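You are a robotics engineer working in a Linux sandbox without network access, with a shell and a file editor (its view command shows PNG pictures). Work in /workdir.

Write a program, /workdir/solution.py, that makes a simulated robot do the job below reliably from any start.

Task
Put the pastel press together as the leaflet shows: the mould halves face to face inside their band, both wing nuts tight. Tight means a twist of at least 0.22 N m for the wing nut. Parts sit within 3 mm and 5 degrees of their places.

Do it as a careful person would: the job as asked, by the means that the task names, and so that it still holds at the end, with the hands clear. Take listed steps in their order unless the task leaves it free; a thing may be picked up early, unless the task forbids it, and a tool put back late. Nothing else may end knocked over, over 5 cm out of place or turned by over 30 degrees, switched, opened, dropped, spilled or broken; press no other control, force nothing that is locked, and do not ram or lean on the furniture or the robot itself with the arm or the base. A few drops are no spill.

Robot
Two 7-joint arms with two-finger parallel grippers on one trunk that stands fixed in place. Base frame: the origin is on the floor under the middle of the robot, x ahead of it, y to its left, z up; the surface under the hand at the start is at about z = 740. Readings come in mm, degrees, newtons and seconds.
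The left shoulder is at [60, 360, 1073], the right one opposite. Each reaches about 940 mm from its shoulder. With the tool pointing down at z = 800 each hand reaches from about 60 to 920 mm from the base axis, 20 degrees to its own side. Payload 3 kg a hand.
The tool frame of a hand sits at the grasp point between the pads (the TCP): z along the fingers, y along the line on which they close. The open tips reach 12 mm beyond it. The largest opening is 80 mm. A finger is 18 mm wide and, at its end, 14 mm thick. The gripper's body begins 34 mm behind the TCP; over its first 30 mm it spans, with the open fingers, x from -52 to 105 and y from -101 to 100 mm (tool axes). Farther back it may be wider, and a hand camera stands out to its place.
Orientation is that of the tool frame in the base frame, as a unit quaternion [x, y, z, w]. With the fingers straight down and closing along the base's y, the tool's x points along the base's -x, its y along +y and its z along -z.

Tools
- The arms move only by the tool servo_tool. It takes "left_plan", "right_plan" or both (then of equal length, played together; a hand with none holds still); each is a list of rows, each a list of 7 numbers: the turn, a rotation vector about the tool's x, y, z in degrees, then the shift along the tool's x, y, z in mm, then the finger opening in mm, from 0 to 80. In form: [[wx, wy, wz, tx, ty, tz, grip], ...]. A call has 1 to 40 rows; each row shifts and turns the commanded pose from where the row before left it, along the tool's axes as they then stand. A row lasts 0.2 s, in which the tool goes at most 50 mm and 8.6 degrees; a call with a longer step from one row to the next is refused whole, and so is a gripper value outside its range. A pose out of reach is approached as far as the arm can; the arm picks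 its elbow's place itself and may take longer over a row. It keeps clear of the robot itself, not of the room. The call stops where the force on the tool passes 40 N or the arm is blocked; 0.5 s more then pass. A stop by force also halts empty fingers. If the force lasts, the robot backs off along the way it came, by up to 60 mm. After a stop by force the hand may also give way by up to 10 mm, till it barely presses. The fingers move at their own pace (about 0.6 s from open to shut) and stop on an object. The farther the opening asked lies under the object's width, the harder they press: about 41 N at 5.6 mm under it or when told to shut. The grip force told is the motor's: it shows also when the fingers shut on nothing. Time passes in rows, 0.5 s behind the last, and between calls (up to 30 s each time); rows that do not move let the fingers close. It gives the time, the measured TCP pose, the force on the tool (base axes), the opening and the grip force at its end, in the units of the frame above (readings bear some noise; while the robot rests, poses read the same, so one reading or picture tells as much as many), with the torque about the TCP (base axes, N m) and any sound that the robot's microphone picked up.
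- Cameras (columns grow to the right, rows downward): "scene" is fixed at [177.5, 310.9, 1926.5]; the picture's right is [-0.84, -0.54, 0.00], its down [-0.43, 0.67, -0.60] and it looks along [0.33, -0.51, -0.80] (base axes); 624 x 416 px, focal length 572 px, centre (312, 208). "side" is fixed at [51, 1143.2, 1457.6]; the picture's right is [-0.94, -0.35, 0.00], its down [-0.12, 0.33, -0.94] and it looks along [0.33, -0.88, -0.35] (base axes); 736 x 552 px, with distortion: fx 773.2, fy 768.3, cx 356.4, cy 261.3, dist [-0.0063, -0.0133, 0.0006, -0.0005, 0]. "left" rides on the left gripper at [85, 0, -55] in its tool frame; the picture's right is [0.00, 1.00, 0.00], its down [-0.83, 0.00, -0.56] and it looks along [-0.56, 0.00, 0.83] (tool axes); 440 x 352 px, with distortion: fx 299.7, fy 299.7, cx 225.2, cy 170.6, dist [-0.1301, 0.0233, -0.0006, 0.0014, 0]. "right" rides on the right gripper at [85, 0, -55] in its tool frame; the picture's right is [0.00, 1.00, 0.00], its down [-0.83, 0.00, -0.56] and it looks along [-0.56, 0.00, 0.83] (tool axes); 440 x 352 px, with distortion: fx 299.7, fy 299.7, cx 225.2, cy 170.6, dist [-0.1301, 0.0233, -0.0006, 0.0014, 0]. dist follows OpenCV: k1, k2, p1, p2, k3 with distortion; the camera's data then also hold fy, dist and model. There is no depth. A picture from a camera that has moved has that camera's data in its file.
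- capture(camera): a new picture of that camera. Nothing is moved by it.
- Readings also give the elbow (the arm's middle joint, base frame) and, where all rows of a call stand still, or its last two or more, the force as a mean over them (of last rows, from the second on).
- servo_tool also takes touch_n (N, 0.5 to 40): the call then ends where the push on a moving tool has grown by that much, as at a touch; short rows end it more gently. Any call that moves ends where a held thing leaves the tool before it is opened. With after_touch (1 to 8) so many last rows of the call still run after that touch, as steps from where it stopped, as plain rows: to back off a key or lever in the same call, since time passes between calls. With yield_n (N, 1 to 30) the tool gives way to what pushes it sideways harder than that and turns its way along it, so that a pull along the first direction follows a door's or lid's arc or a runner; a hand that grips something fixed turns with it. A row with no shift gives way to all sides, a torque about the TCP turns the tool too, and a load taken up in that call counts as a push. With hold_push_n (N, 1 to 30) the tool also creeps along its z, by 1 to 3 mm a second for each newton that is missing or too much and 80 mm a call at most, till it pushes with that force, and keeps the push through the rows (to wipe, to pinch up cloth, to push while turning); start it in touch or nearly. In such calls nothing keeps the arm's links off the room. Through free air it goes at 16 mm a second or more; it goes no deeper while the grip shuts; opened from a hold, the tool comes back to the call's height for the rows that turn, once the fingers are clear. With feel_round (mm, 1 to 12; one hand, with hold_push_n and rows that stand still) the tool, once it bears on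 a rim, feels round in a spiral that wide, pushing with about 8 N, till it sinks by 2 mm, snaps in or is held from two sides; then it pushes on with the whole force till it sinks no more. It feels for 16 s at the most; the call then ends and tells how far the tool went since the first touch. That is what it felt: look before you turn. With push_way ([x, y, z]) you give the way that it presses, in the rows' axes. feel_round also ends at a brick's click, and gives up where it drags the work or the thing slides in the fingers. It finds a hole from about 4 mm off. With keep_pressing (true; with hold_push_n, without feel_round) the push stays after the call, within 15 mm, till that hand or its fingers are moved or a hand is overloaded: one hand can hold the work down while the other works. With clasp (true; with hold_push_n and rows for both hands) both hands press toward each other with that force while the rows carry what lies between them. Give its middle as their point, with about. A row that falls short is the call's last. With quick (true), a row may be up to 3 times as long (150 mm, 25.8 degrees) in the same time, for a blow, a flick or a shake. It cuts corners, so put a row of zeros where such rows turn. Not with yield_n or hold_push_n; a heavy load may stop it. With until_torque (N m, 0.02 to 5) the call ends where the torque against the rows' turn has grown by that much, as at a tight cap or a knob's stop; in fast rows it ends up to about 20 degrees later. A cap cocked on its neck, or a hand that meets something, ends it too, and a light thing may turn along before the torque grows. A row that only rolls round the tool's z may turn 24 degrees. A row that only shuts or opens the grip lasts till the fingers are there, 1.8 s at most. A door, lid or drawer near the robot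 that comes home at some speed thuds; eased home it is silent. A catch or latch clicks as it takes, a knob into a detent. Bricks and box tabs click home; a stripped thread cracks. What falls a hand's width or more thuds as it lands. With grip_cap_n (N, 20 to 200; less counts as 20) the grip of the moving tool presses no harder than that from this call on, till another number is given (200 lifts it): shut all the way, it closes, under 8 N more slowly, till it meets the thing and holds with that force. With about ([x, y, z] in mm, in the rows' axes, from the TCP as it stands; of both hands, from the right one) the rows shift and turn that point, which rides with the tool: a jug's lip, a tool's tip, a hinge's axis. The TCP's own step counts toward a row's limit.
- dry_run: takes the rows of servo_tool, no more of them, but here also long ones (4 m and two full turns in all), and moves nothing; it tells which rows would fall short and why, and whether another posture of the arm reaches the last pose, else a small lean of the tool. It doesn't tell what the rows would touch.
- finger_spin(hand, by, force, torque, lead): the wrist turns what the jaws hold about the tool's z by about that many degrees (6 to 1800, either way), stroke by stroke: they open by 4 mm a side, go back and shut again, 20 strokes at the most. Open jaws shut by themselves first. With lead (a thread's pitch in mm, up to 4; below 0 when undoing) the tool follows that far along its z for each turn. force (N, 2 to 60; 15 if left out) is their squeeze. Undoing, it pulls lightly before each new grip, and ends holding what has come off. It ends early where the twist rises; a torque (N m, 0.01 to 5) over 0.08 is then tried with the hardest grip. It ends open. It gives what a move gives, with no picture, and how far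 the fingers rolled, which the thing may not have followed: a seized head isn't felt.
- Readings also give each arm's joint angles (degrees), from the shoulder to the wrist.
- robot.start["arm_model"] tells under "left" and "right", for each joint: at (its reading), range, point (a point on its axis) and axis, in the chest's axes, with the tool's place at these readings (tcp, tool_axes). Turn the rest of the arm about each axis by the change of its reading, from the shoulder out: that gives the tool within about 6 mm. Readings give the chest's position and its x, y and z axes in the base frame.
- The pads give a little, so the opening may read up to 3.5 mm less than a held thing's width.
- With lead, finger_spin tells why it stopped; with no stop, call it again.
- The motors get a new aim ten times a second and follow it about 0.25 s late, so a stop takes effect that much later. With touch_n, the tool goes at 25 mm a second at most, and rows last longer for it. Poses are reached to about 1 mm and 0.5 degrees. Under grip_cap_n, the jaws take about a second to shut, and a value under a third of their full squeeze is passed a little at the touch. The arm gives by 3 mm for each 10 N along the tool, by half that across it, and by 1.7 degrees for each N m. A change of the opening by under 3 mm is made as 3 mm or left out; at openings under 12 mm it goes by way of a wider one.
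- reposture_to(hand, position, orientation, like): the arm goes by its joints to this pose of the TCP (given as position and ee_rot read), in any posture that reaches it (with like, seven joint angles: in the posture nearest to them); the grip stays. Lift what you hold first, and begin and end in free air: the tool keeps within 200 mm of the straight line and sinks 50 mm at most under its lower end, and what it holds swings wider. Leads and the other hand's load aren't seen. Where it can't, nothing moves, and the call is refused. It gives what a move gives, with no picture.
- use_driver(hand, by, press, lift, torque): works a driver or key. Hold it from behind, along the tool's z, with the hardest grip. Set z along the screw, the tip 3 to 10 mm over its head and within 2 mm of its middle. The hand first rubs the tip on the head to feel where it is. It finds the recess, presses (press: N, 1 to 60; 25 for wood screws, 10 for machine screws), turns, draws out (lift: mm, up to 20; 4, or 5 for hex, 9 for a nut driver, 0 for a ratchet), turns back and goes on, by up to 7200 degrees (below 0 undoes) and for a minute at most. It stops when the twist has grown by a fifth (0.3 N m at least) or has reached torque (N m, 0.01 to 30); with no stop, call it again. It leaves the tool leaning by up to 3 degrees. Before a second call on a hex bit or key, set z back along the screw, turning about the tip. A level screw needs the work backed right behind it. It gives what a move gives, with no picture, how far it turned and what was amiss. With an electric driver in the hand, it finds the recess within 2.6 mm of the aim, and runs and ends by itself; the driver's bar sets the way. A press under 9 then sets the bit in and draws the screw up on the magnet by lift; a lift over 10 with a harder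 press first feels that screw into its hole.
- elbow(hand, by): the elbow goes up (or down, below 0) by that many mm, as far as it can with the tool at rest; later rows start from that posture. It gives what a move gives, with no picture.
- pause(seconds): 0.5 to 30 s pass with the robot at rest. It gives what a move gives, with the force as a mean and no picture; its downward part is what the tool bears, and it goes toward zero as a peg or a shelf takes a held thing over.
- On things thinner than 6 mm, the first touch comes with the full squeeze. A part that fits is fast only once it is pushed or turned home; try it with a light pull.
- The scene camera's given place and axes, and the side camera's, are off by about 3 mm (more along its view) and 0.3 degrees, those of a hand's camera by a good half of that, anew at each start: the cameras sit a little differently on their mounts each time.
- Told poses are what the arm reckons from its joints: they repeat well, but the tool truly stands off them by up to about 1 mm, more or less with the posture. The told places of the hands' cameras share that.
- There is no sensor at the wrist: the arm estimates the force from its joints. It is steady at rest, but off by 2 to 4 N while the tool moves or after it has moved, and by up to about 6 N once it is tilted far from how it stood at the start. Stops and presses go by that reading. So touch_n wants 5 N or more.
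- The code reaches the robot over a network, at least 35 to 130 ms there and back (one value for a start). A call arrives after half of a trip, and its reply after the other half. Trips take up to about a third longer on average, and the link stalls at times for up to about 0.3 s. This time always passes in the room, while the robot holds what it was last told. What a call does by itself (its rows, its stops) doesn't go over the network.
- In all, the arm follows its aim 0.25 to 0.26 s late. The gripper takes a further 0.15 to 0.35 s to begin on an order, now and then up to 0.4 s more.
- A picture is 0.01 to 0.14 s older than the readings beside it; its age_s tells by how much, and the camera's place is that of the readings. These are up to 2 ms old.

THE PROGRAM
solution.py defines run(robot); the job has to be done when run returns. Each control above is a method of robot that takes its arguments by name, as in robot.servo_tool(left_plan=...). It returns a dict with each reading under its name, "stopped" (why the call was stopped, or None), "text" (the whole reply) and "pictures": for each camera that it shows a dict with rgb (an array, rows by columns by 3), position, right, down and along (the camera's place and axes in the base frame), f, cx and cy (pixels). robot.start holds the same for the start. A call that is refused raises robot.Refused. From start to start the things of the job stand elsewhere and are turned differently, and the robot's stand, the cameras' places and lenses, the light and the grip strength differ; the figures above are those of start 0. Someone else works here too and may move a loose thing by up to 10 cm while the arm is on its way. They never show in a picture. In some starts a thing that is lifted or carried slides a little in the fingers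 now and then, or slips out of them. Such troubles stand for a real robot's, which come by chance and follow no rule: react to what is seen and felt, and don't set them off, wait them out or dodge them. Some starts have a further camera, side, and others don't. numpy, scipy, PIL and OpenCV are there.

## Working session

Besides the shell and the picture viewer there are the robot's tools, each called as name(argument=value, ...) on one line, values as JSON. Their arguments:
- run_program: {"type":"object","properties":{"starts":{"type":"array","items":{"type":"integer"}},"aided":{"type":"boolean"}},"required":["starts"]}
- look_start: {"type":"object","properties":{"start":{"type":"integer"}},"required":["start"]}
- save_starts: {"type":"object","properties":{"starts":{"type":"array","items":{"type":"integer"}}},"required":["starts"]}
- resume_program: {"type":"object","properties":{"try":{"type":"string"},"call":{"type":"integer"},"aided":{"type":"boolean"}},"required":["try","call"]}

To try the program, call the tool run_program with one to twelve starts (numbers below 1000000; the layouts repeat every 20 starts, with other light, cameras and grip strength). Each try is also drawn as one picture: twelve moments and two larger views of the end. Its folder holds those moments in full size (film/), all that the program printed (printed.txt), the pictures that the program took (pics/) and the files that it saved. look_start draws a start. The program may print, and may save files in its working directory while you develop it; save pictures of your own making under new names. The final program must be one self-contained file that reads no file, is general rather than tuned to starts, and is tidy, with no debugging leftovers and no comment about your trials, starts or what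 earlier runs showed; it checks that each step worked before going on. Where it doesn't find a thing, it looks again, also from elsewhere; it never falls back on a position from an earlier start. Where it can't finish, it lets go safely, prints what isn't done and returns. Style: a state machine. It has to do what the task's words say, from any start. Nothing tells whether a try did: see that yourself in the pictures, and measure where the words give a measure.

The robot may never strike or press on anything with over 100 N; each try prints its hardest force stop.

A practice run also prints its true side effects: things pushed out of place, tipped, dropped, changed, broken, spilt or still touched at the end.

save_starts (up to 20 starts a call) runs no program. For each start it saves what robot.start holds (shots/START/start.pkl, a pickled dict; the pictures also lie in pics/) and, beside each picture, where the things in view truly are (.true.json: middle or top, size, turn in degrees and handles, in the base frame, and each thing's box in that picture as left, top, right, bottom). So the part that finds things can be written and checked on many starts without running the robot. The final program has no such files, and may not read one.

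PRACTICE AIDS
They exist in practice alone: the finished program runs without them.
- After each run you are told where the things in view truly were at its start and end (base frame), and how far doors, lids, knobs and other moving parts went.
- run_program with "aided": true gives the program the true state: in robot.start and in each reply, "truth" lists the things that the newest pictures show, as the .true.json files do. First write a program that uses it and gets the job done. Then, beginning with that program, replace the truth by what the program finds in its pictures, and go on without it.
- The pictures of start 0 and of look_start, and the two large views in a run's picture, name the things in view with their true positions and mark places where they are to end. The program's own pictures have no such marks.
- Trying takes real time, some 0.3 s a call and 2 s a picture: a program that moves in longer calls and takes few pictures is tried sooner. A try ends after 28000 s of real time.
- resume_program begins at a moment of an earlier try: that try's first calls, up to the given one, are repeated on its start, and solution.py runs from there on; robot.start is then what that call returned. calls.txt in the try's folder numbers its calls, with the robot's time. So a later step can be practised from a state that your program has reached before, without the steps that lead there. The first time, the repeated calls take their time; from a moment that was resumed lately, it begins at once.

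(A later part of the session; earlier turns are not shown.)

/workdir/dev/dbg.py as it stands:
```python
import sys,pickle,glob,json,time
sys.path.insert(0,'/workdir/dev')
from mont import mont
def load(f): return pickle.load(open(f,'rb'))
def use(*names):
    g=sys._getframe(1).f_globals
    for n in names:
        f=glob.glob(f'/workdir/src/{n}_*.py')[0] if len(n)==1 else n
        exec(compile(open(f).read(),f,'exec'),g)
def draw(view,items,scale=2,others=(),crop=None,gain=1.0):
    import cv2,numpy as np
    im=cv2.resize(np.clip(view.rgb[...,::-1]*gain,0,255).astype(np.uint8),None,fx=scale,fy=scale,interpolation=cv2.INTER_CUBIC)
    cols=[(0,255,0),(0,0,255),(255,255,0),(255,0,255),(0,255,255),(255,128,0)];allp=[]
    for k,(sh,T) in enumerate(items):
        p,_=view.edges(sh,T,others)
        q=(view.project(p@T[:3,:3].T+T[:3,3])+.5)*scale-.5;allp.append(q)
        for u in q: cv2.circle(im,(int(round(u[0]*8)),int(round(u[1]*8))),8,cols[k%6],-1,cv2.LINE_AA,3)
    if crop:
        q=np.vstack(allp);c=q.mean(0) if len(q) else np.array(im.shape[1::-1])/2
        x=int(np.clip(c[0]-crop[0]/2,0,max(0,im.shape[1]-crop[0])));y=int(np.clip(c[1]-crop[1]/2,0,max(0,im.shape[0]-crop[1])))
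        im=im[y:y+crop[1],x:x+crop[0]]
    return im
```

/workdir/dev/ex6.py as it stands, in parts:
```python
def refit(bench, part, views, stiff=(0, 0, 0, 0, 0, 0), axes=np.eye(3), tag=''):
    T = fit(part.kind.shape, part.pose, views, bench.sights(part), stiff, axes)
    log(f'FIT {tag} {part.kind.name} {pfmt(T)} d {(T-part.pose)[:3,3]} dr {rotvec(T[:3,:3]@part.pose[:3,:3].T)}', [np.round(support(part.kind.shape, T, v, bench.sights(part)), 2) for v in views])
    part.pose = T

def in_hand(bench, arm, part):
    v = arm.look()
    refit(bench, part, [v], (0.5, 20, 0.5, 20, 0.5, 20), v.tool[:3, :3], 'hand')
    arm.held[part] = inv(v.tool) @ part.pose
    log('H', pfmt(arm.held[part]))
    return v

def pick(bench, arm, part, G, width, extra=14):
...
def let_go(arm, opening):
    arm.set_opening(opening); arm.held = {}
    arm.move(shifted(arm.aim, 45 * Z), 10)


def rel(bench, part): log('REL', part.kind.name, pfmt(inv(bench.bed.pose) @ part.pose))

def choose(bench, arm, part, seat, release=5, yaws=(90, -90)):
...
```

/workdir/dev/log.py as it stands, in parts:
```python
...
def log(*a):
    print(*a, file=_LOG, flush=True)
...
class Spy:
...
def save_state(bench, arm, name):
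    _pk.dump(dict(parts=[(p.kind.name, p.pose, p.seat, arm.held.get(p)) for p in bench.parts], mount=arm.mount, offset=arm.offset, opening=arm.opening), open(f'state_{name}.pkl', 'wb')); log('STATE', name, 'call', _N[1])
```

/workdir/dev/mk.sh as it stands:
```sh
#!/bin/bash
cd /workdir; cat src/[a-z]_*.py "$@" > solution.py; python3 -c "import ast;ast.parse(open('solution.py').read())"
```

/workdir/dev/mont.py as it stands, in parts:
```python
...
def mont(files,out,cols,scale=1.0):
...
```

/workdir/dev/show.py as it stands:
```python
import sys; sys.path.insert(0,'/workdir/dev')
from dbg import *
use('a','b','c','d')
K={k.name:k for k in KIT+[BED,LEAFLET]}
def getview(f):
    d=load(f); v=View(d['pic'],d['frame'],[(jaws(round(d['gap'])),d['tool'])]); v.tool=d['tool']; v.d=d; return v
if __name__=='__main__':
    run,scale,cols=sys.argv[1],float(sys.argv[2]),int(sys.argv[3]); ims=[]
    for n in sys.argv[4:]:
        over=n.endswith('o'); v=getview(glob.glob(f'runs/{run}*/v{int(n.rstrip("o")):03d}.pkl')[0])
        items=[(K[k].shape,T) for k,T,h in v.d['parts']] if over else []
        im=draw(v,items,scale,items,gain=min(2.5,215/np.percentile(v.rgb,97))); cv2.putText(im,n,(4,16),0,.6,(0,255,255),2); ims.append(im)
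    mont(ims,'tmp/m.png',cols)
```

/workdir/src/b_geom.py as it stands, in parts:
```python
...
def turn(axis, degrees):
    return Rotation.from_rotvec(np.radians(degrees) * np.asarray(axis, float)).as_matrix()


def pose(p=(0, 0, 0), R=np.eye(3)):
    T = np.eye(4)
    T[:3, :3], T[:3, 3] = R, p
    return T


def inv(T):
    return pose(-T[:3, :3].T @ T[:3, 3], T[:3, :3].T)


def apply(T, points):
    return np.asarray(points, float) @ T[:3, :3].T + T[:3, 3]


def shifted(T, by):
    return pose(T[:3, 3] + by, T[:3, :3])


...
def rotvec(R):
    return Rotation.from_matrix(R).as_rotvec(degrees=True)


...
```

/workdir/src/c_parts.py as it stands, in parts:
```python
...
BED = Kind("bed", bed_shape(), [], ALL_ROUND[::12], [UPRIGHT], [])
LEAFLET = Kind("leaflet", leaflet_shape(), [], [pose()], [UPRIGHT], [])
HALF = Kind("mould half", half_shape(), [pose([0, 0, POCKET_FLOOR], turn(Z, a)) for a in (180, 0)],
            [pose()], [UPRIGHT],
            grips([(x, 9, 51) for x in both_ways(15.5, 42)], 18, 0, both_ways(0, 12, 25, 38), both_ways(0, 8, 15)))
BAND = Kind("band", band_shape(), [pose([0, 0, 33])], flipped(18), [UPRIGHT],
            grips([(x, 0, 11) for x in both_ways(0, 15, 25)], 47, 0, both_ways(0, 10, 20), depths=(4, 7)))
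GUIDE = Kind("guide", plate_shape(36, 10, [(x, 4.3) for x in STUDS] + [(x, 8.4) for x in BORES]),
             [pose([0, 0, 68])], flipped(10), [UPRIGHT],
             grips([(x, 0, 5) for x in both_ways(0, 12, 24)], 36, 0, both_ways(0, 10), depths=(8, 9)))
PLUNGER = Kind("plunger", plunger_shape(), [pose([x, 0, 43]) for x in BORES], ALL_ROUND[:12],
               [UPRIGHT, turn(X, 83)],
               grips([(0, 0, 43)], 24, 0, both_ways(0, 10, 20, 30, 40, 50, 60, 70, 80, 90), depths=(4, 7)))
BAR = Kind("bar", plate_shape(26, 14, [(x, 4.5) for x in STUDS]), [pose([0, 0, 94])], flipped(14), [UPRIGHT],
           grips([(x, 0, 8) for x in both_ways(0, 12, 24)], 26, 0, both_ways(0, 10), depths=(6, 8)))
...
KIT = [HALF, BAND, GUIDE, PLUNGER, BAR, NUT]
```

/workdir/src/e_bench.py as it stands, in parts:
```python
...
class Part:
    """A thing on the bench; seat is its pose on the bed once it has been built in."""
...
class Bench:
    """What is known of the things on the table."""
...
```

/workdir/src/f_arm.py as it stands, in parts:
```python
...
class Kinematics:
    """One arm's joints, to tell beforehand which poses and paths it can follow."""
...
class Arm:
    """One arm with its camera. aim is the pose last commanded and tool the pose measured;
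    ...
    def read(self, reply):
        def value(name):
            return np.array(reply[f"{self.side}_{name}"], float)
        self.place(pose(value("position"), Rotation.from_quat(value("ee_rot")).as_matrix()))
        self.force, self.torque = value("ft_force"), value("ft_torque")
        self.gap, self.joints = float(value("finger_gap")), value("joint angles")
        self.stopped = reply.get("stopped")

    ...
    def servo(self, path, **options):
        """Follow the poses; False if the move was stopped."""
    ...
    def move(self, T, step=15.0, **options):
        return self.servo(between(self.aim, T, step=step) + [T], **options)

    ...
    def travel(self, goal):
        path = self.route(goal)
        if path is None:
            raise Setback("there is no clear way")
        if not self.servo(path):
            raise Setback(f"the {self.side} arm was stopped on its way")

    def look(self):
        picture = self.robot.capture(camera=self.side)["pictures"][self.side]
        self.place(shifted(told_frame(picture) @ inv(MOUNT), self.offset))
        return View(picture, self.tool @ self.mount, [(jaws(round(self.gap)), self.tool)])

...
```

View /workdir/tmp/m.png

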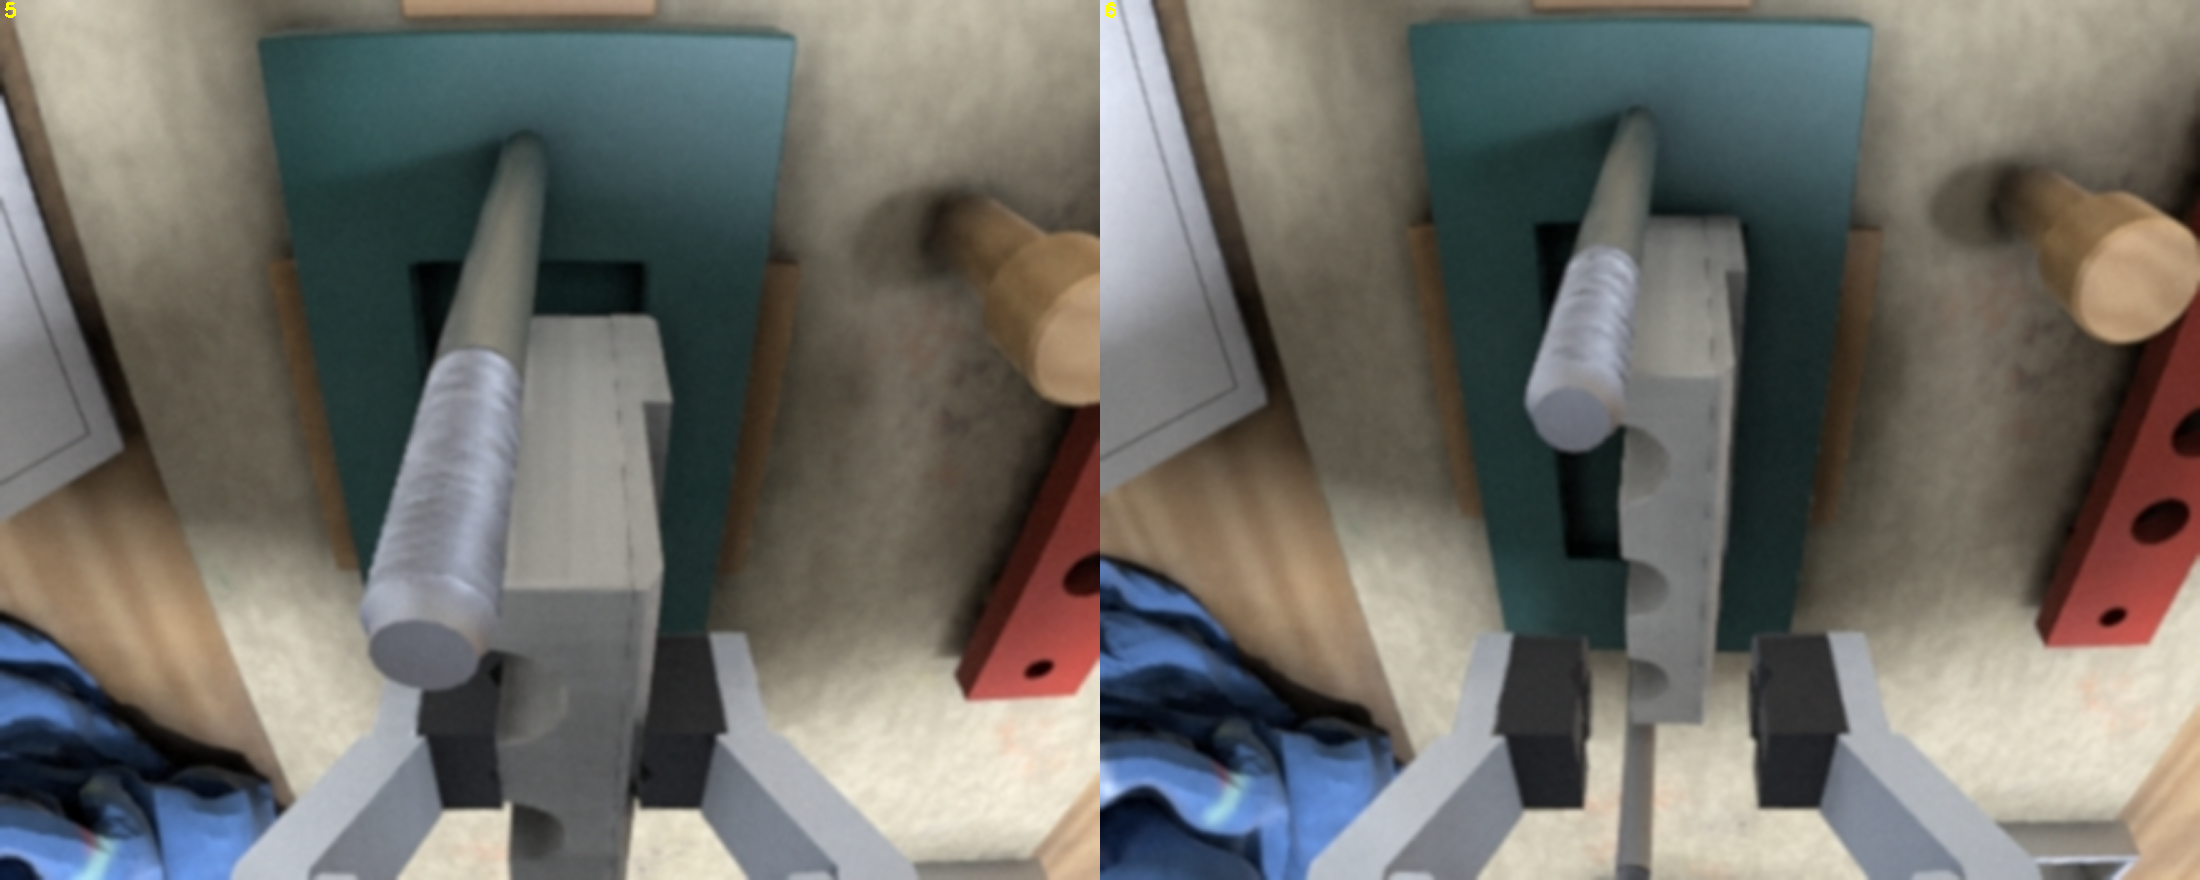

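```bash
cd /workdir && python3 dev/show.py 010 1 4 7o 12o 13 14 15 16 17 20
cat > dev/ex7.py <<'E'


def resume(robot, f):
    import base64
    robot = Spy(robot); bench = Bench(); S = _pk.loads(base64.b64decode(f))
    K = {k.name: k for k in KIT + [BED, LEAFLET]}
    arm = Arm.__new__(Arm); arm.robot, arm.side, arm.bench = robot, 'right', bench
    st = dict(S['start']); arm.kin = Kinematics(st, 'right'); arm.held = {}; arm.opening = S['opening']
    arm.mount, arm.offset = S['mount'], S['offset']
    for n, T, seat, H in S['parts']:
        p = Part(K[n], T); p.seat = seat; bench.parts.append(p)
        if H is not None: arm.held[p] = H
    bench.bed = [p for p in bench.parts if p.kind is BED][0]
    arm.read(robot.pause(seconds=0.5)); arm.aim = arm.tool
    return robot, bench, arm

def settle(self, T, key=np.zeros(3)):
    """key: point in the tool's axes"""
    for k in range(4):
        miss = (apply(T, key) - apply(self.tool, key)) * [1, 1, 0]
        spin = rotvec(T[:3, :3] @ self.tool[:3, :3].T)[2]
        log('   miss', miss, round(spin, 2))
        if np.linalg.norm(miss) < 0.2 and abs(spin) < 0.2:
            break
        A = pose(self.aim[:3, 3] + 0.8 * miss, turn(Z, 0.6 * spin * (abs(spin) > .2)) @ self.aim[:3, :3])
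        self.servo([A, A])

def insert(bench, arm, part, seat, entry, touch=6, bias=(0, 0, 0)):
    def goal(h): return shifted(bench.bed.pose @ seat @ inv(arm.held[part]), h * Z + bias)
    arm.travel(goal(entry + 8))
    v = in_hand(bench, arm, part)
    refit(bench, bench.bed, [v], (2, 2, 20, 3000, 3000, 20))
    arm.move(goal(entry + 3), 10); settle(arm, goal(entry + 3), arm.held[part][:3, 3]); rel(bench, part)
    v = in_hand(bench, arm, part); rel(bench, part)
    arm.move(shifted(arm.aim, -(entry + 8) * Z), 4, touch_n=touch); rel(bench, part)
    left = (arm.tool - goal(0))[2, 3]
    if left > 2.5:
        arm.look()
        arm.servo([arm.aim] * 3, hold_push_n=8, feel_round=3); rel(bench, part)
        arm.look()
        arm.aim = arm.tool
        arm.move(shifted(arm.aim, -Z * ((arm.tool - goal(0))[2, 3] + 4)), 3, touch_n=8); rel(bench, part)

def run(robot):
    robot, bench, arm = resume(robot, STATE)
    def of(kind): return [p for p in bench.parts if p.kind is kind]
    for p, s in zip(of(HALF), HALF.seats): p.pose = bench.bed.pose @ s
    for kind, entry in ((BAND, 35), (GUIDE, 54), (PLUNGER, 35), (BAR, 28)):
        for part, seat in zip(of(kind), kind.seats):
            g, seat = choose(bench, arm, part, seat, 8)
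            pick(bench, arm, part, g.tool, g.width)
            save_state(bench, arm, 'held_' + kind.name)
            insert(bench, arm, part, seat, entry)
            let_go(arm, g.width + 8)
            v = arm.look(); refit(bench, part, [v]); rel(bench, part)
        save_state(bench, arm, kind.name)
E
cat > dev/st.py <<'E'
import sys,pickle,base64,glob
S=pickle.load(open(glob.glob(f'/workdir/runs/{sys.argv[1]}*/state_{sys.argv[2]}.pkl')[0],'rb'))
st=pickle.load(open(f'/workdir/shots/{sys.argv[3]}/start.pkl','rb')); S['start']={k:st[k] for k in ('arm_model','chest position','chest axes')}
open('/workdir/tmp/state.py','w').write('\nSTATE = %r\n'%base64.b64encode(pickle.dumps(S)))
E
python3 dev/st.py 010 halves 0; dev/mk.sh dev/log.py dev/ex6.py dev/ex7.py tmp/state.py; tail -2 runs/010_start0/calls.txt
```

```text
64 96.1 s servo_tool
65 96.2 s capture
```

View /workdir/tmp/m.png

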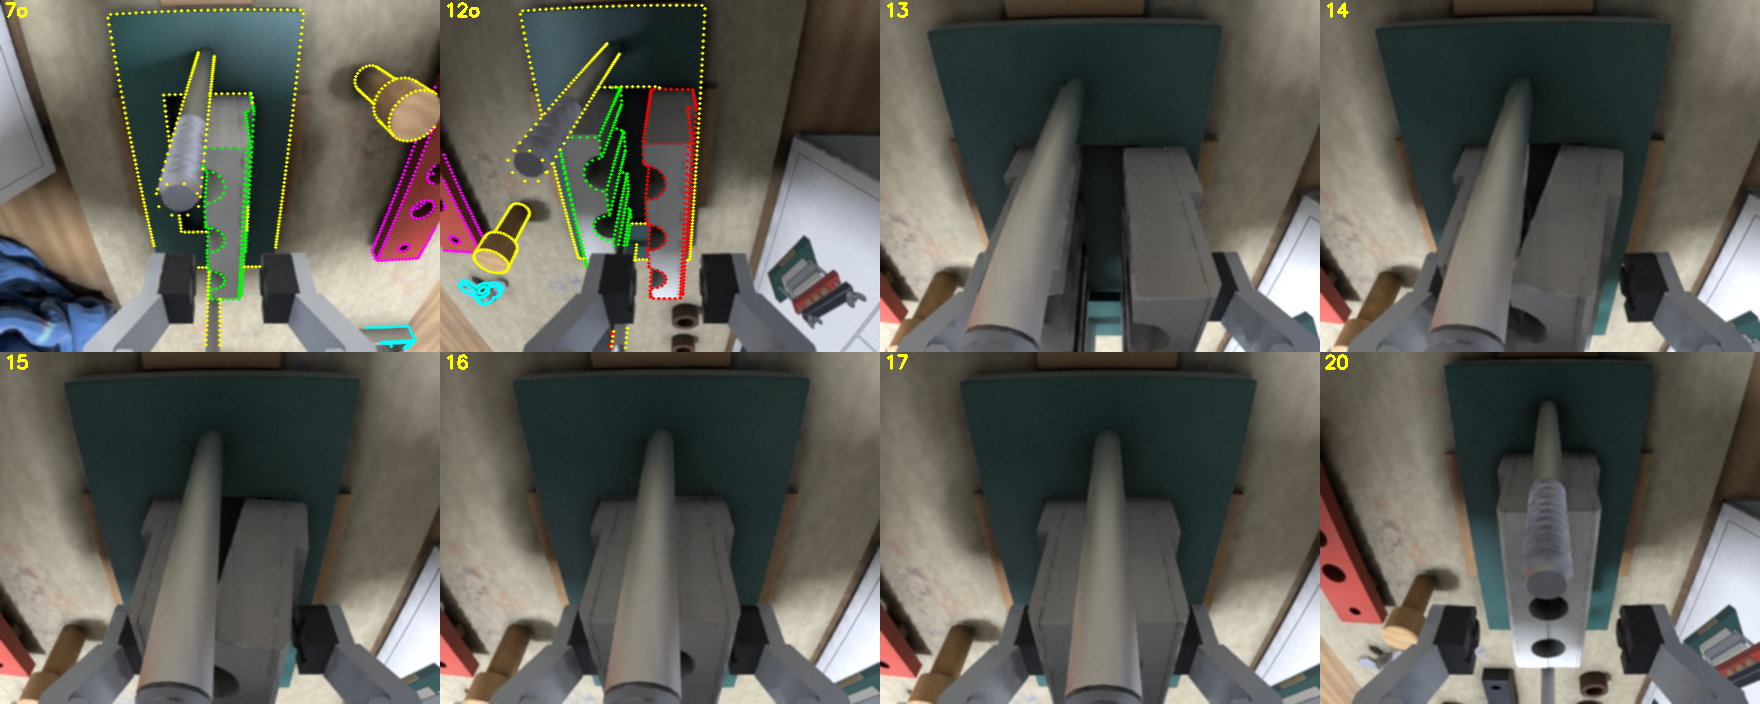

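resume_program(try="010_start0", call=65, aided=true)

```text
start 0: the program ran to its end; ended at 288 s after 114 calls; force stops 0; side effects: none; picture: runs/011_start0/film.png
truly, at the start (base frame, mm): mould half middle [743.0, -75.0, 781.0], turned 90.0 degrees; mould half middle [715.0, 11.0, 781.0], turned -16.0 degrees; steel mould band middle [564.0, -45.0, 760.0], turned 175.0 degrees; red plunger guide middle [588.0, -300.0, 764.0], turned -90.0 degrees; beech plunger middle [643.0, -353.0, 776.0], turned -161.0 degrees; beech plunger middle [617.0, -661.0, 776.0], turned 65.0 degrees; beech plunger middle [615.0, -560.0, 776.0], turned 37.0 degrees; black press bar middle [683.0, -555.0, 758.0], turned -90.0 degrees; wing nut middle [575.0, -453.0, 760.0], turned -179.0 degrees; wing nut middle [737.0, -664.0, 760.0], turned 19.0 degrees; press board middle [673.0, -300.0, 752.0], turned -90.0 degrees; press bed middle [733.0, -300.0, 812.0], turned -90.0 degrees
truly, at the end (base frame, mm): mould half middle [722.0, -299.0, 789.0], turned 90.0 degrees; mould half middle [745.0, -299.0, 789.0], turned -90.0 degrees; steel mould band middle [733.0, -300.0, 794.0], turned -90.0 degrees; red plunger guide middle [733.0, -299.0, 824.0], turned -90.0 degrees; beech plunger middle [734.0, -268.0, 819.0], turned -85.0 degrees; beech plunger middle [733.0, -299.0, 819.0], turned -85.0 degrees; beech plunger middle [733.0, -330.0, 819.0], turned -89.0 degrees; black press bar middle [633.0, -485.0, 758.0], turned -90.0 degrees; wing nut middle [578.0, -453.0, 760.0], turned -179.0 degrees; wing nut middle [739.0, -663.0, 760.0], turned 19.0 degrees; press bed middle [733.0, -300.0, 812.0], turned -90.0 degrees; press board middle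 [673.0, -300.0, 752.0], turned -90.0 degrees; press leaflet middle [941.0, -500.0, 873.0], turned -90.0 degrees; blue painting t-shirt middle [953.0, -122.0, 784.0], its own corners (two of the hem, then the upper outer ends) [[1047.0, -114.0, 744.0], [943.0, -140.0, 742.0], [1034.0, 7.0, 752.0], [1022.0, -182.0, 741.0]], the middle of its top edge [843.0, -90.0, 745.0], 12% lying open
```

```bash
cd /workdir && cat > dev/lg.sh <<'E'
#!/bin/bash
cat /workdir/runs/$1*/log.txt | grep -v "look v" | sed 's/ err \[[^]]*\] \[[^]]*\]//; s/\[ */[/g; s/  */ /g; s/array//g; s/(right hand): the force on the tool changed by as much as was asked.*/touch/' | cut -c1-${2:-220}
E
chmod +x dev/lg.sh; dev/lg.sh 011 | grep -v "r n[0-9]* ->" ; cat runs/011_start0/calls.txt | sed -n '150,185p' | tr '\n' ';'
```

```text
FIT band [563.24 -44.12 752.12] rv [0.07 0.04 175.63] d [-0.76 0.88 1.12] dr [-0.02 0.04 0.63] [([0.68, 312. ])]
 [5] r n5 {'touch_n': 8} -> [548.2 -43.1 768.4] yaw -4.36 lean [-0. -0.11] F [0.9 1.7 0.4] Tq [-0.1 0.25 0.03] gap 60.6 
FIT hand band [562.5 -45.21 786.82] rv [-0.09 0.02 175.65] d [0.15 -0.09 -1.33] dr [-0.06 -0.03 -0.02] [([0.69, 227. ])]
H [-15.15 -0.08 16.33] rv [-179.94 -0.03 -0.05]
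STATE held_band call 8
FIT hand band [732.93 -299.75 829.16] rv [0.14 0.15 -89.71] d [0.06 0.08 -0.12] dr [-0.03 -0.01 -0.09] [([0.63, 218. ])]
H [-15.23 -0.14 16.45] rv [-179.93 -0.17 -0. ]
FIT bed [732.98 -299.06 751.94] rv [0.01 -0.01 -89.77] d [-0.1 -0.07 0.03] dr [0. -0. -0.04] [([0.73, 191. ])]
 miss [-0.36 0.59 -0. ] 0.02
 miss [0.24 -0.21 -0. ] 0.02
 miss [0.24 -0.11 -0. ] 0.02
 miss [0.24 -0.11 -0. ] 0.02
REL band [-0.11 -0.23 71.84] rv [-0.02 0.08 -0.02]
FIT hand band [732.1 -299.37 824.27] rv [0.13 0.13 -89.72] d [0.02 -0.01 0.01] dr [-0.02 -0.04 -0.03] [([0.61, 218. ])]
H [-15.22 -0.16 16.43] rv [-179.89 -0.21 0.02]
REL band [0.31 -0.87 72.34] rv [-0.01 0.16 0.04]
 [17] r n12 {'touch_n': 6} -> [733.5 -315. 802.6] yaw 90.32 lean [0.08 0.08] F [0.8 1.5 -2.7] Tq [-0.15 0.16 0.02] gap 47.1 ["stopped in row 12 touch
REL band [0.7 0.58 34.25] rv [0.02 0.07 -0.04]
FIT band [733.37 -300.34 786.78] rv [-0.06 -0.05 -89.73] d [-0.29 -0.59 0.49] dr [-0.14 0.04 0.08] [([0.88, 125. ])]
REL band [1.29 0.39 34.84] rv [-0.02 -0.07 0.04]
STATE band call 20
FIT guide [588.03 -299.16 759.86] rv [0.14 0.09 -89.74] d [0.03 0.84 0.86] dr [0.15 -0.03 0.26] [([0.92, 218. ])]
 [24] r n5 {'touch_n': 8} -> [588. -299.5 772.9] yaw -89.60 lean [0.24 0.08] F [2.9 1.1 -1.8] Tq [0.01 0.4 0.07] gap 49.9 
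FIT hand guide [587.73 -299.7 794.25] rv [0.02 0.14 -89.7 ] d [-0.03 0.07 -0.71] dr [-0.18 -0.02 -0.23] [([0.83, 165. ])]
H [0.06 -0.03 13.71] rv [-0.36 179.82 -0.03]
STATE held_guide call 27
FIT hand guide [733.11 -299.78 881.62] rv [0. 0.07 -89.75] d [-0.03 -0.07 -0.05] dr [-0.05 -0.02 -0.04] [([0.81, 165. ])]
H [-0.01 -0.07 13.76] rv [-0.43 179.76 -0.06]
FIT bed [732.95 -298.49 751.92] rv [0.01 -0.01 -89.74] d [-0.02 0.57 -0.01] dr [-0. -0. 0.03] [([0.69, 7. ])]
 miss [0.22 0.46 0. ] 0.04
 miss [-0.58 -0.14 0. ] 0.04
 miss [-0.58 -0.14 0. ] 0.04
 miss [0.12 0.46 0. ] 0.04
REL guide [-0.54 -0.61 124.32] rv [-0.06 0.01 -0.04]
FIT hand guide [732.23 -297.93 876.16] rv [-0.03 0.07 -89.7 ] d [0.01 0.06 0.04] dr [-0.02 -0. 0.02] [([0.8, 165. ])]
H [0.05 -0.06 13.72] rv [-0.4 179.75 -0.06]
REL guide [-0.57 -0.7 124.24] rv [-0.08 0.03 0.04]
 [36] r n17 {'touch_n': 6} -> [732.5 -298.4 833.3] yaw -89.60 lean [0.24 0.08] F [1.9 3.3 0.8] Tq [-0.38 0.26 -0.05] gap 35.9 ["stopped in row 17 touch
REL guide [-0.2 -0.52 67.66] rv [-0.05 -0.01 -0.11]
FIT guide [732.54 -297.9 819.64] rv [0.15 0. -89.73] d [0.12 0.4 0.16] dr [0.11 -0.13 0.12] [([0.85, 207. ])]
REL guide [-0.59 -0.4 67.72] rv [0.08 0.1 0.01]
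STATE guide call 39
FIT plunger [643.05 -352.49 750.57] rv [-0.07 -0.07 -164.61] d [0.05 0.51 0.07] dr [-0.06 0.04 -3.61] [([0.65, 109. ])]
 [44] r n5 {'touch_n': 8} -> [643.3 -352.3 801.9] yaw -164.71 lean [-0.13 0.1 ] F [1.3 0.8 1.6] Tq [-0.02 0.27 0.07] gap 37.7 
FIT hand plunger [641.75 -353.56 784.27] rv [2.39 0.42 -164.58] d [-1.47 -0.46 -2.35] dr [0.51 -1.61 -0. ] [([0.53, 99. ])]
H [-1.54 0.05 52.35] rv [0. -178.31 -0.1 ]
STATE held_plunger call 47
FIT hand plunger [732.65 -265.64 839.43] rv [0.77 1.08 -89.39] d [-0.19 1.99 0.59] dr [1.05 0.1 -0. ] [([0.59, 95. ])]
H [0.44 -0.11 51.71] rv [-0. -177.25 -0.24]
FIT bed [733.06 -298.65 751.76] rv [0.01 -0.02 -89.75] d [0.11 -0.15 -0.16] dr [-0. -0. -0.01] [([0.85, 222. ])]
 miss [0.02 0.4 -0. ] -0.24
 miss [0.03 0.4 -0. ] 0.25
 miss [0.03 0.4 -0. ] 0.25
 miss [-0.28 -0.9 -0. ] -0.24
REL plunger [-30.5 -0.01 81.47] rv [-0.18 -0. 0.24]
FIT hand plunger [732.61 -266.63 833.84] rv [0.38 0.68 -89.39] d [-0.12 1.52 0.59] dr [0.61 0.1 0. ] [([0.64, 89. ])]
H [1.93 -0.22 51.05] rv [-0.01 -176.64 -0.38]
REL plunger [-32.01 -0.29 82.08] rv [-0.2 0.68 0.36]
 [57] r n12 {'touch_n': 6} -> [733.4 -266.3 845.2] yaw -89.51 lean [-2.75 -0.01] F [0.9 -0.2 0.9] Tq [0.03 0.21 -0.09] gap 22.9 ["stopped in row 12 touch
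REL plunger [-31.82 0.26 42.36] rv [-0.27 0.61 0.24]
FIT plunger [732.82 -262.49 795.01] rv [3.72 4.42 -92.25] d [-0.36 4.33 0.89] dr [4.55 0.22 -2.81] [([0.76, 68. ])]
REL plunger [-36.15 -0.08 43.25] rv [-0.45 5.16 -2.56]
FIT plunger [617.69 -660.34 750.69] rv [0.02 -0.03 61.04] d [0.69 0.66 0.19] dr [0.03 -0.02 -3.96] [([0.76, 109. ])]
 [64] r n5 {'touch_n': 8} -> [618.4 -660.6 800.8] yaw 61.18 lean [0.1 0.06] F [1.5 2.1 0.6] Tq [-0.14 0.35 -0.12] gap 37.7 
FIT hand plunger [618.49 -658.98 785.61] rv [0.93 -1.27 61.28] d [0.7 1.2 -0.27] dr [1.23 -0.62 0. ] [([0.68, 93. ])]
H [-1.38 -0.04 50.27] rv [0.01 178.63 -0.08]
STATE held_plunger call 67
FIT hand plunger [732.98 -298.7 837.64] rv [0.54 0.1 -89.33] d [0.08 -0.31 -0.48] dr [0.23 -0.03 -0. ] [([0.59, 93. ])]
H [-1.71 0.03 50.74] rv [0. 178.85 -0.13]
FIT bed [733.14 -298.64 751.72] rv [0.01 -0.02 -89.75] d [0.08 0. -0.04] dr [-0. -0. 0.] [([0.87, 199. ])]
 miss [-0.03 0.05 -0. ] -0.4
 miss [0.31 0.19 -0. ] 0.08
 miss [0.31 0.19 -0. ] 0.08
 miss [-0.59 -0.51 -0. ] 0.08
REL plunger [0.2 0. 81.41] rv [-0.18 0.08 -0.08]
FIT hand plunger [732.73 -298.97 832.76] rv [-0. 0.15 -89.82] d [0.02 -0.15 -0.07] dr [-0.04 -0.03 0. ] [([0.58, 93. ])]
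H [-1.85 0.05 50.81] rv [0.01 178.81 -0.17]
REL plunger [0.34 -0.39 81.04] rv [-0.11 0.1 -0.07]
 [76] r n12 {'touch_n': 6} -> [733.3 -298.2 843.9] yaw -89.84 lean [1.22 0.24] F [1.1 1.8 0.5] Tq [-0.26 0.25 0.05] gap 22.9 ["stopped in row 12 touch
REL plunger [0.34 0.01 41.34] rv [-0.15 0.03 -0.08]
FIT plunger [732.7 -296.92 795.28] rv [-0.22 -0.15 -93.19] d [-0.44 2.06 2.22] dr [-0.26 -0.08 -3.36] [([0.8, 68. ])]
REL plunger [-1.72 -0.42 43.55] rv [-0.07 -0.23 -3.44]
FIT plunger [615.13 -559.6 750.67] rv [0.02 0. 36.51] d [0.13 0.4 0.17] dr [0.02 0.01 -0.49] [([0.7, 109. ])]
 [83] r n5 {'touch_n': 8} -> [614.7 -559.8 800.7] yaw 36.47 lean [-0.11 -0.04] F [2.2 1.8 1.2] Tq [-0.23 0.37 -0.06] gap 38.0 
FIT hand plunger [616.59 -558.18 785.66] rv [0.48 -1.28 36.6 ] d [2.18 1.54 -0.24] dr [0.79 -1.01 0. ] [([0.66, 97. ])]
H [-2.66 -0.07 50.24] rv [0. 178.72 -0.05]
STATE held_plunger call 86
FIT hand plunger [732.85 -329.77 836.62] rv [0.17 0.17 -89.42] d [0.03 -0.18 -0.2 ] dr [0.21 -0.01 -0. ] [([0.56, 95. ])]
H [-2.85 -0.03 50.43] rv [0. 178.93 -0.06]
FIT bed [732.94 -298.85 751.6 ] rv [0.01 -0.02 -89.75] d [-0.2 -0.21 -0.12] dr [0. 0. 0.] [([0.9, 114. ])]
 miss [-0.15 -0.07 -0. ] -0.24
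 miss [-0.15 -0.07 -0. ] -0.24
 miss [0.27 0.13 0. ] 0.25
 miss [0.27 0.23 0. ] 0.25
REL plunger [31.23 -0.26 80.61] rv [-0.06 0.15 -0.25]
FIT hand plunger [732.5 -330.13 831.92] rv [0.17 0.15 -89.94] d [0.05 -0.15 -0.1 ] dr [-0.01 -0.03 -0. ] [([0.52, 95. ])]
H [-3.01 0.01 50.53] rv [0. 178.92 -0.1 ]
REL plunger [31.28 -0.55 80.31] rv [-0.01 0.21 -0.19]
 [95] r n12 {'touch_n': 6} -> [733.3 -328. 843.6] yaw -89.51 lean [1.13 0. ] F [1.4 0.1 -1.4] Tq [0. 0.32 -0.01] gap 22.9 ["stopped in row 12 touch
REL plunger [31.16 0.27 41.41] rv [0.05 0.06 0.23]
FIT plunger [732.84 -324.62 794.8 ] rv [3.73 3.97 -86.06] d [-0.5 5.39 1.78] dr [4.89 0.24 3.39] [([0.78, 68. ])]
REL plunger [25.76 -0.21 43.19] rv [-0.16 4.96 3.63]
STATE plunger call 98
FIT bar [682.65 -553.45 750.99] rv [0.01 0.02 -89.61] d [-0.35 1.55 -0.01] dr [0.02 0. 0.39] [([0.04, 140. ])]
 [102] r n5 {'touch_n': 8} -> [683.2 -554.1 764.5] yaw -89.84 lean [0.24 -0.24] F [1.3 2.6 0.2] Tq [-0.22 0.2 0.01] gap 39.8 
FIT hand bar [682.53 -554.36 784.72] rv [0.1 0.35 -89.68] d [-0.01 0.05 -0.47] dr [0.29 -0. 0.03] [([0.08, 62. ])]
H [0.05 -0. 14.47] rv [-0.04 -179.71 0. ]
STATE held_bar call 105
FIT hand bar [732.93 -298.67 882.7 ] rv [0.54 0.74 -89.52] d [-0.31 0.59 1.69] dr [0.52 -0.02 0.17] [([0.51, 62. ])]
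H [0.64 -0.31 12.79] rv [-0.31 -179.19 0.03]
FIT bed [733.21 -298.66 751.53] rv [0.01 -0.02 -89.72] d [0.26 0.19 -0.07] dr [0. -0. 0.03] [([0.97, 111. ])]
 miss [-0.63 0.74 0. ] -0.08
 miss [0.07 0.04 0. ] -0.08
REL bar [0.04 -0.06 124.77] rv [0.08 0.25 0.08]
FIT hand bar [732.81 -296.78 877.57] rv [0.86 0.63 -89.49] d [-0.25 2.08 1.25] dr [0.55 -0. 0.01] [([0.53, 62. ])]
H [2.71 -0.55 11.52] rv [-0.32 -178.63 0.04]
REL bar [-1.87 -0.34 126.04] rv [0.13 0.95 0.23]
 [111] r n10 {'touch_n': 6} -> [733.7 -299.1 857.4] yaw -89.84 lean [-0.49 -0. ] F [2.6 1.9 2. ] Tq [-0.21 0.42 0.05] gap 0.0 ["stopped in row 10 touch
REL bar [-2.16 -0.02 94.33] rv [0.01 0.88 0.09]
FIT bar [732.74 -297.12 850.3 ] rv [1.09 0.07 -89.77] d [-0.41 -0.61 4.55] dr [-0.06 -0.54 -0.14] [([0.65, 127. ])]
REL bar [-1.54 -0.42 98.77] rv [0.63 0.74 -0.05]
STATE bar call 114
150 243.2 s servo_tool;151 243.2 s capture;152 250.7 s servo_tool;153 250.8 s capture;154 251.8 s servo_tool;155 252.8 s servo_tool;156 253.8 s servo_tool;157 254.8 s servo_tool;158 255.8 s servo_tool;159 255.9 s capture;160 259.1 s servo_tool;161 260.6 s servo_tool;162 262.4 s servo_tool;163 262.5 s capture;164 267.8 s servo_tool;165 267.9 s capture;166 269.2 s servo_tool;167 271.0 s servo_tool;168 272.6 s servo_tool;169 274.2 s servo_tool;170 274.3 s capture;171 280.0 s servo_tool;172 280.1 s capture;173 281.1 s servo_tool;174 282.3 s servo_tool;175 282.4 s capture;176 285.1 s servo_tool;177 286.3 s servo_tool;178 288.1 s servo_tool;179 288.2 s capture;
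```

```bash
cd /workdir && grep -n "look v" runs/011_start0/log.txt | awk '{print $2,$4}' | tr '\n' ' '; cat > tmp/v1.py <<'E'
import sys; sys.path.insert(0,'/workdir/dev')
from show import *
ims=[]
for n,c in ((11,(220,200)),(12,(220,230)),(16,(220,200)),(17,(220,230)),(18,(220,230)),(25,(220,190)),(2,(220,150)),(7,(220,120))):
    v=getview(f'runs/011_start0/v{n:03d}.pkl'); items=[(K[k].shape,T) for k,T,h in v.d['parts']]
    im=draw(v,items,4,items,gain=min(2.5,225/np.percentile(v.rgb,97))); x,y=c[0]*4-240,max(0,c[1]*4-420); ims.append(im[y:y+780,x:x+480])
mont(ims,'tmp/m.png',4)
E
python3 tmp/v1.py
```

```text
[3] v1 [8] v2 [10] v3 [16] v4 [20] v5 [22] v6 [27] v7 [29] v8 [35] v9 [39] v10 [42] v11 [47] v12 [50] v13 [56] v14 [60] v15 [62] v16 [67] v17 [69] v18 [75] v19 [79] v20 [81] v21 [86] v22 [88] v23 [94] v24 [98] v25 [100] v26 [105] v27 [107] v28 [110] v29 [114] v30 
```

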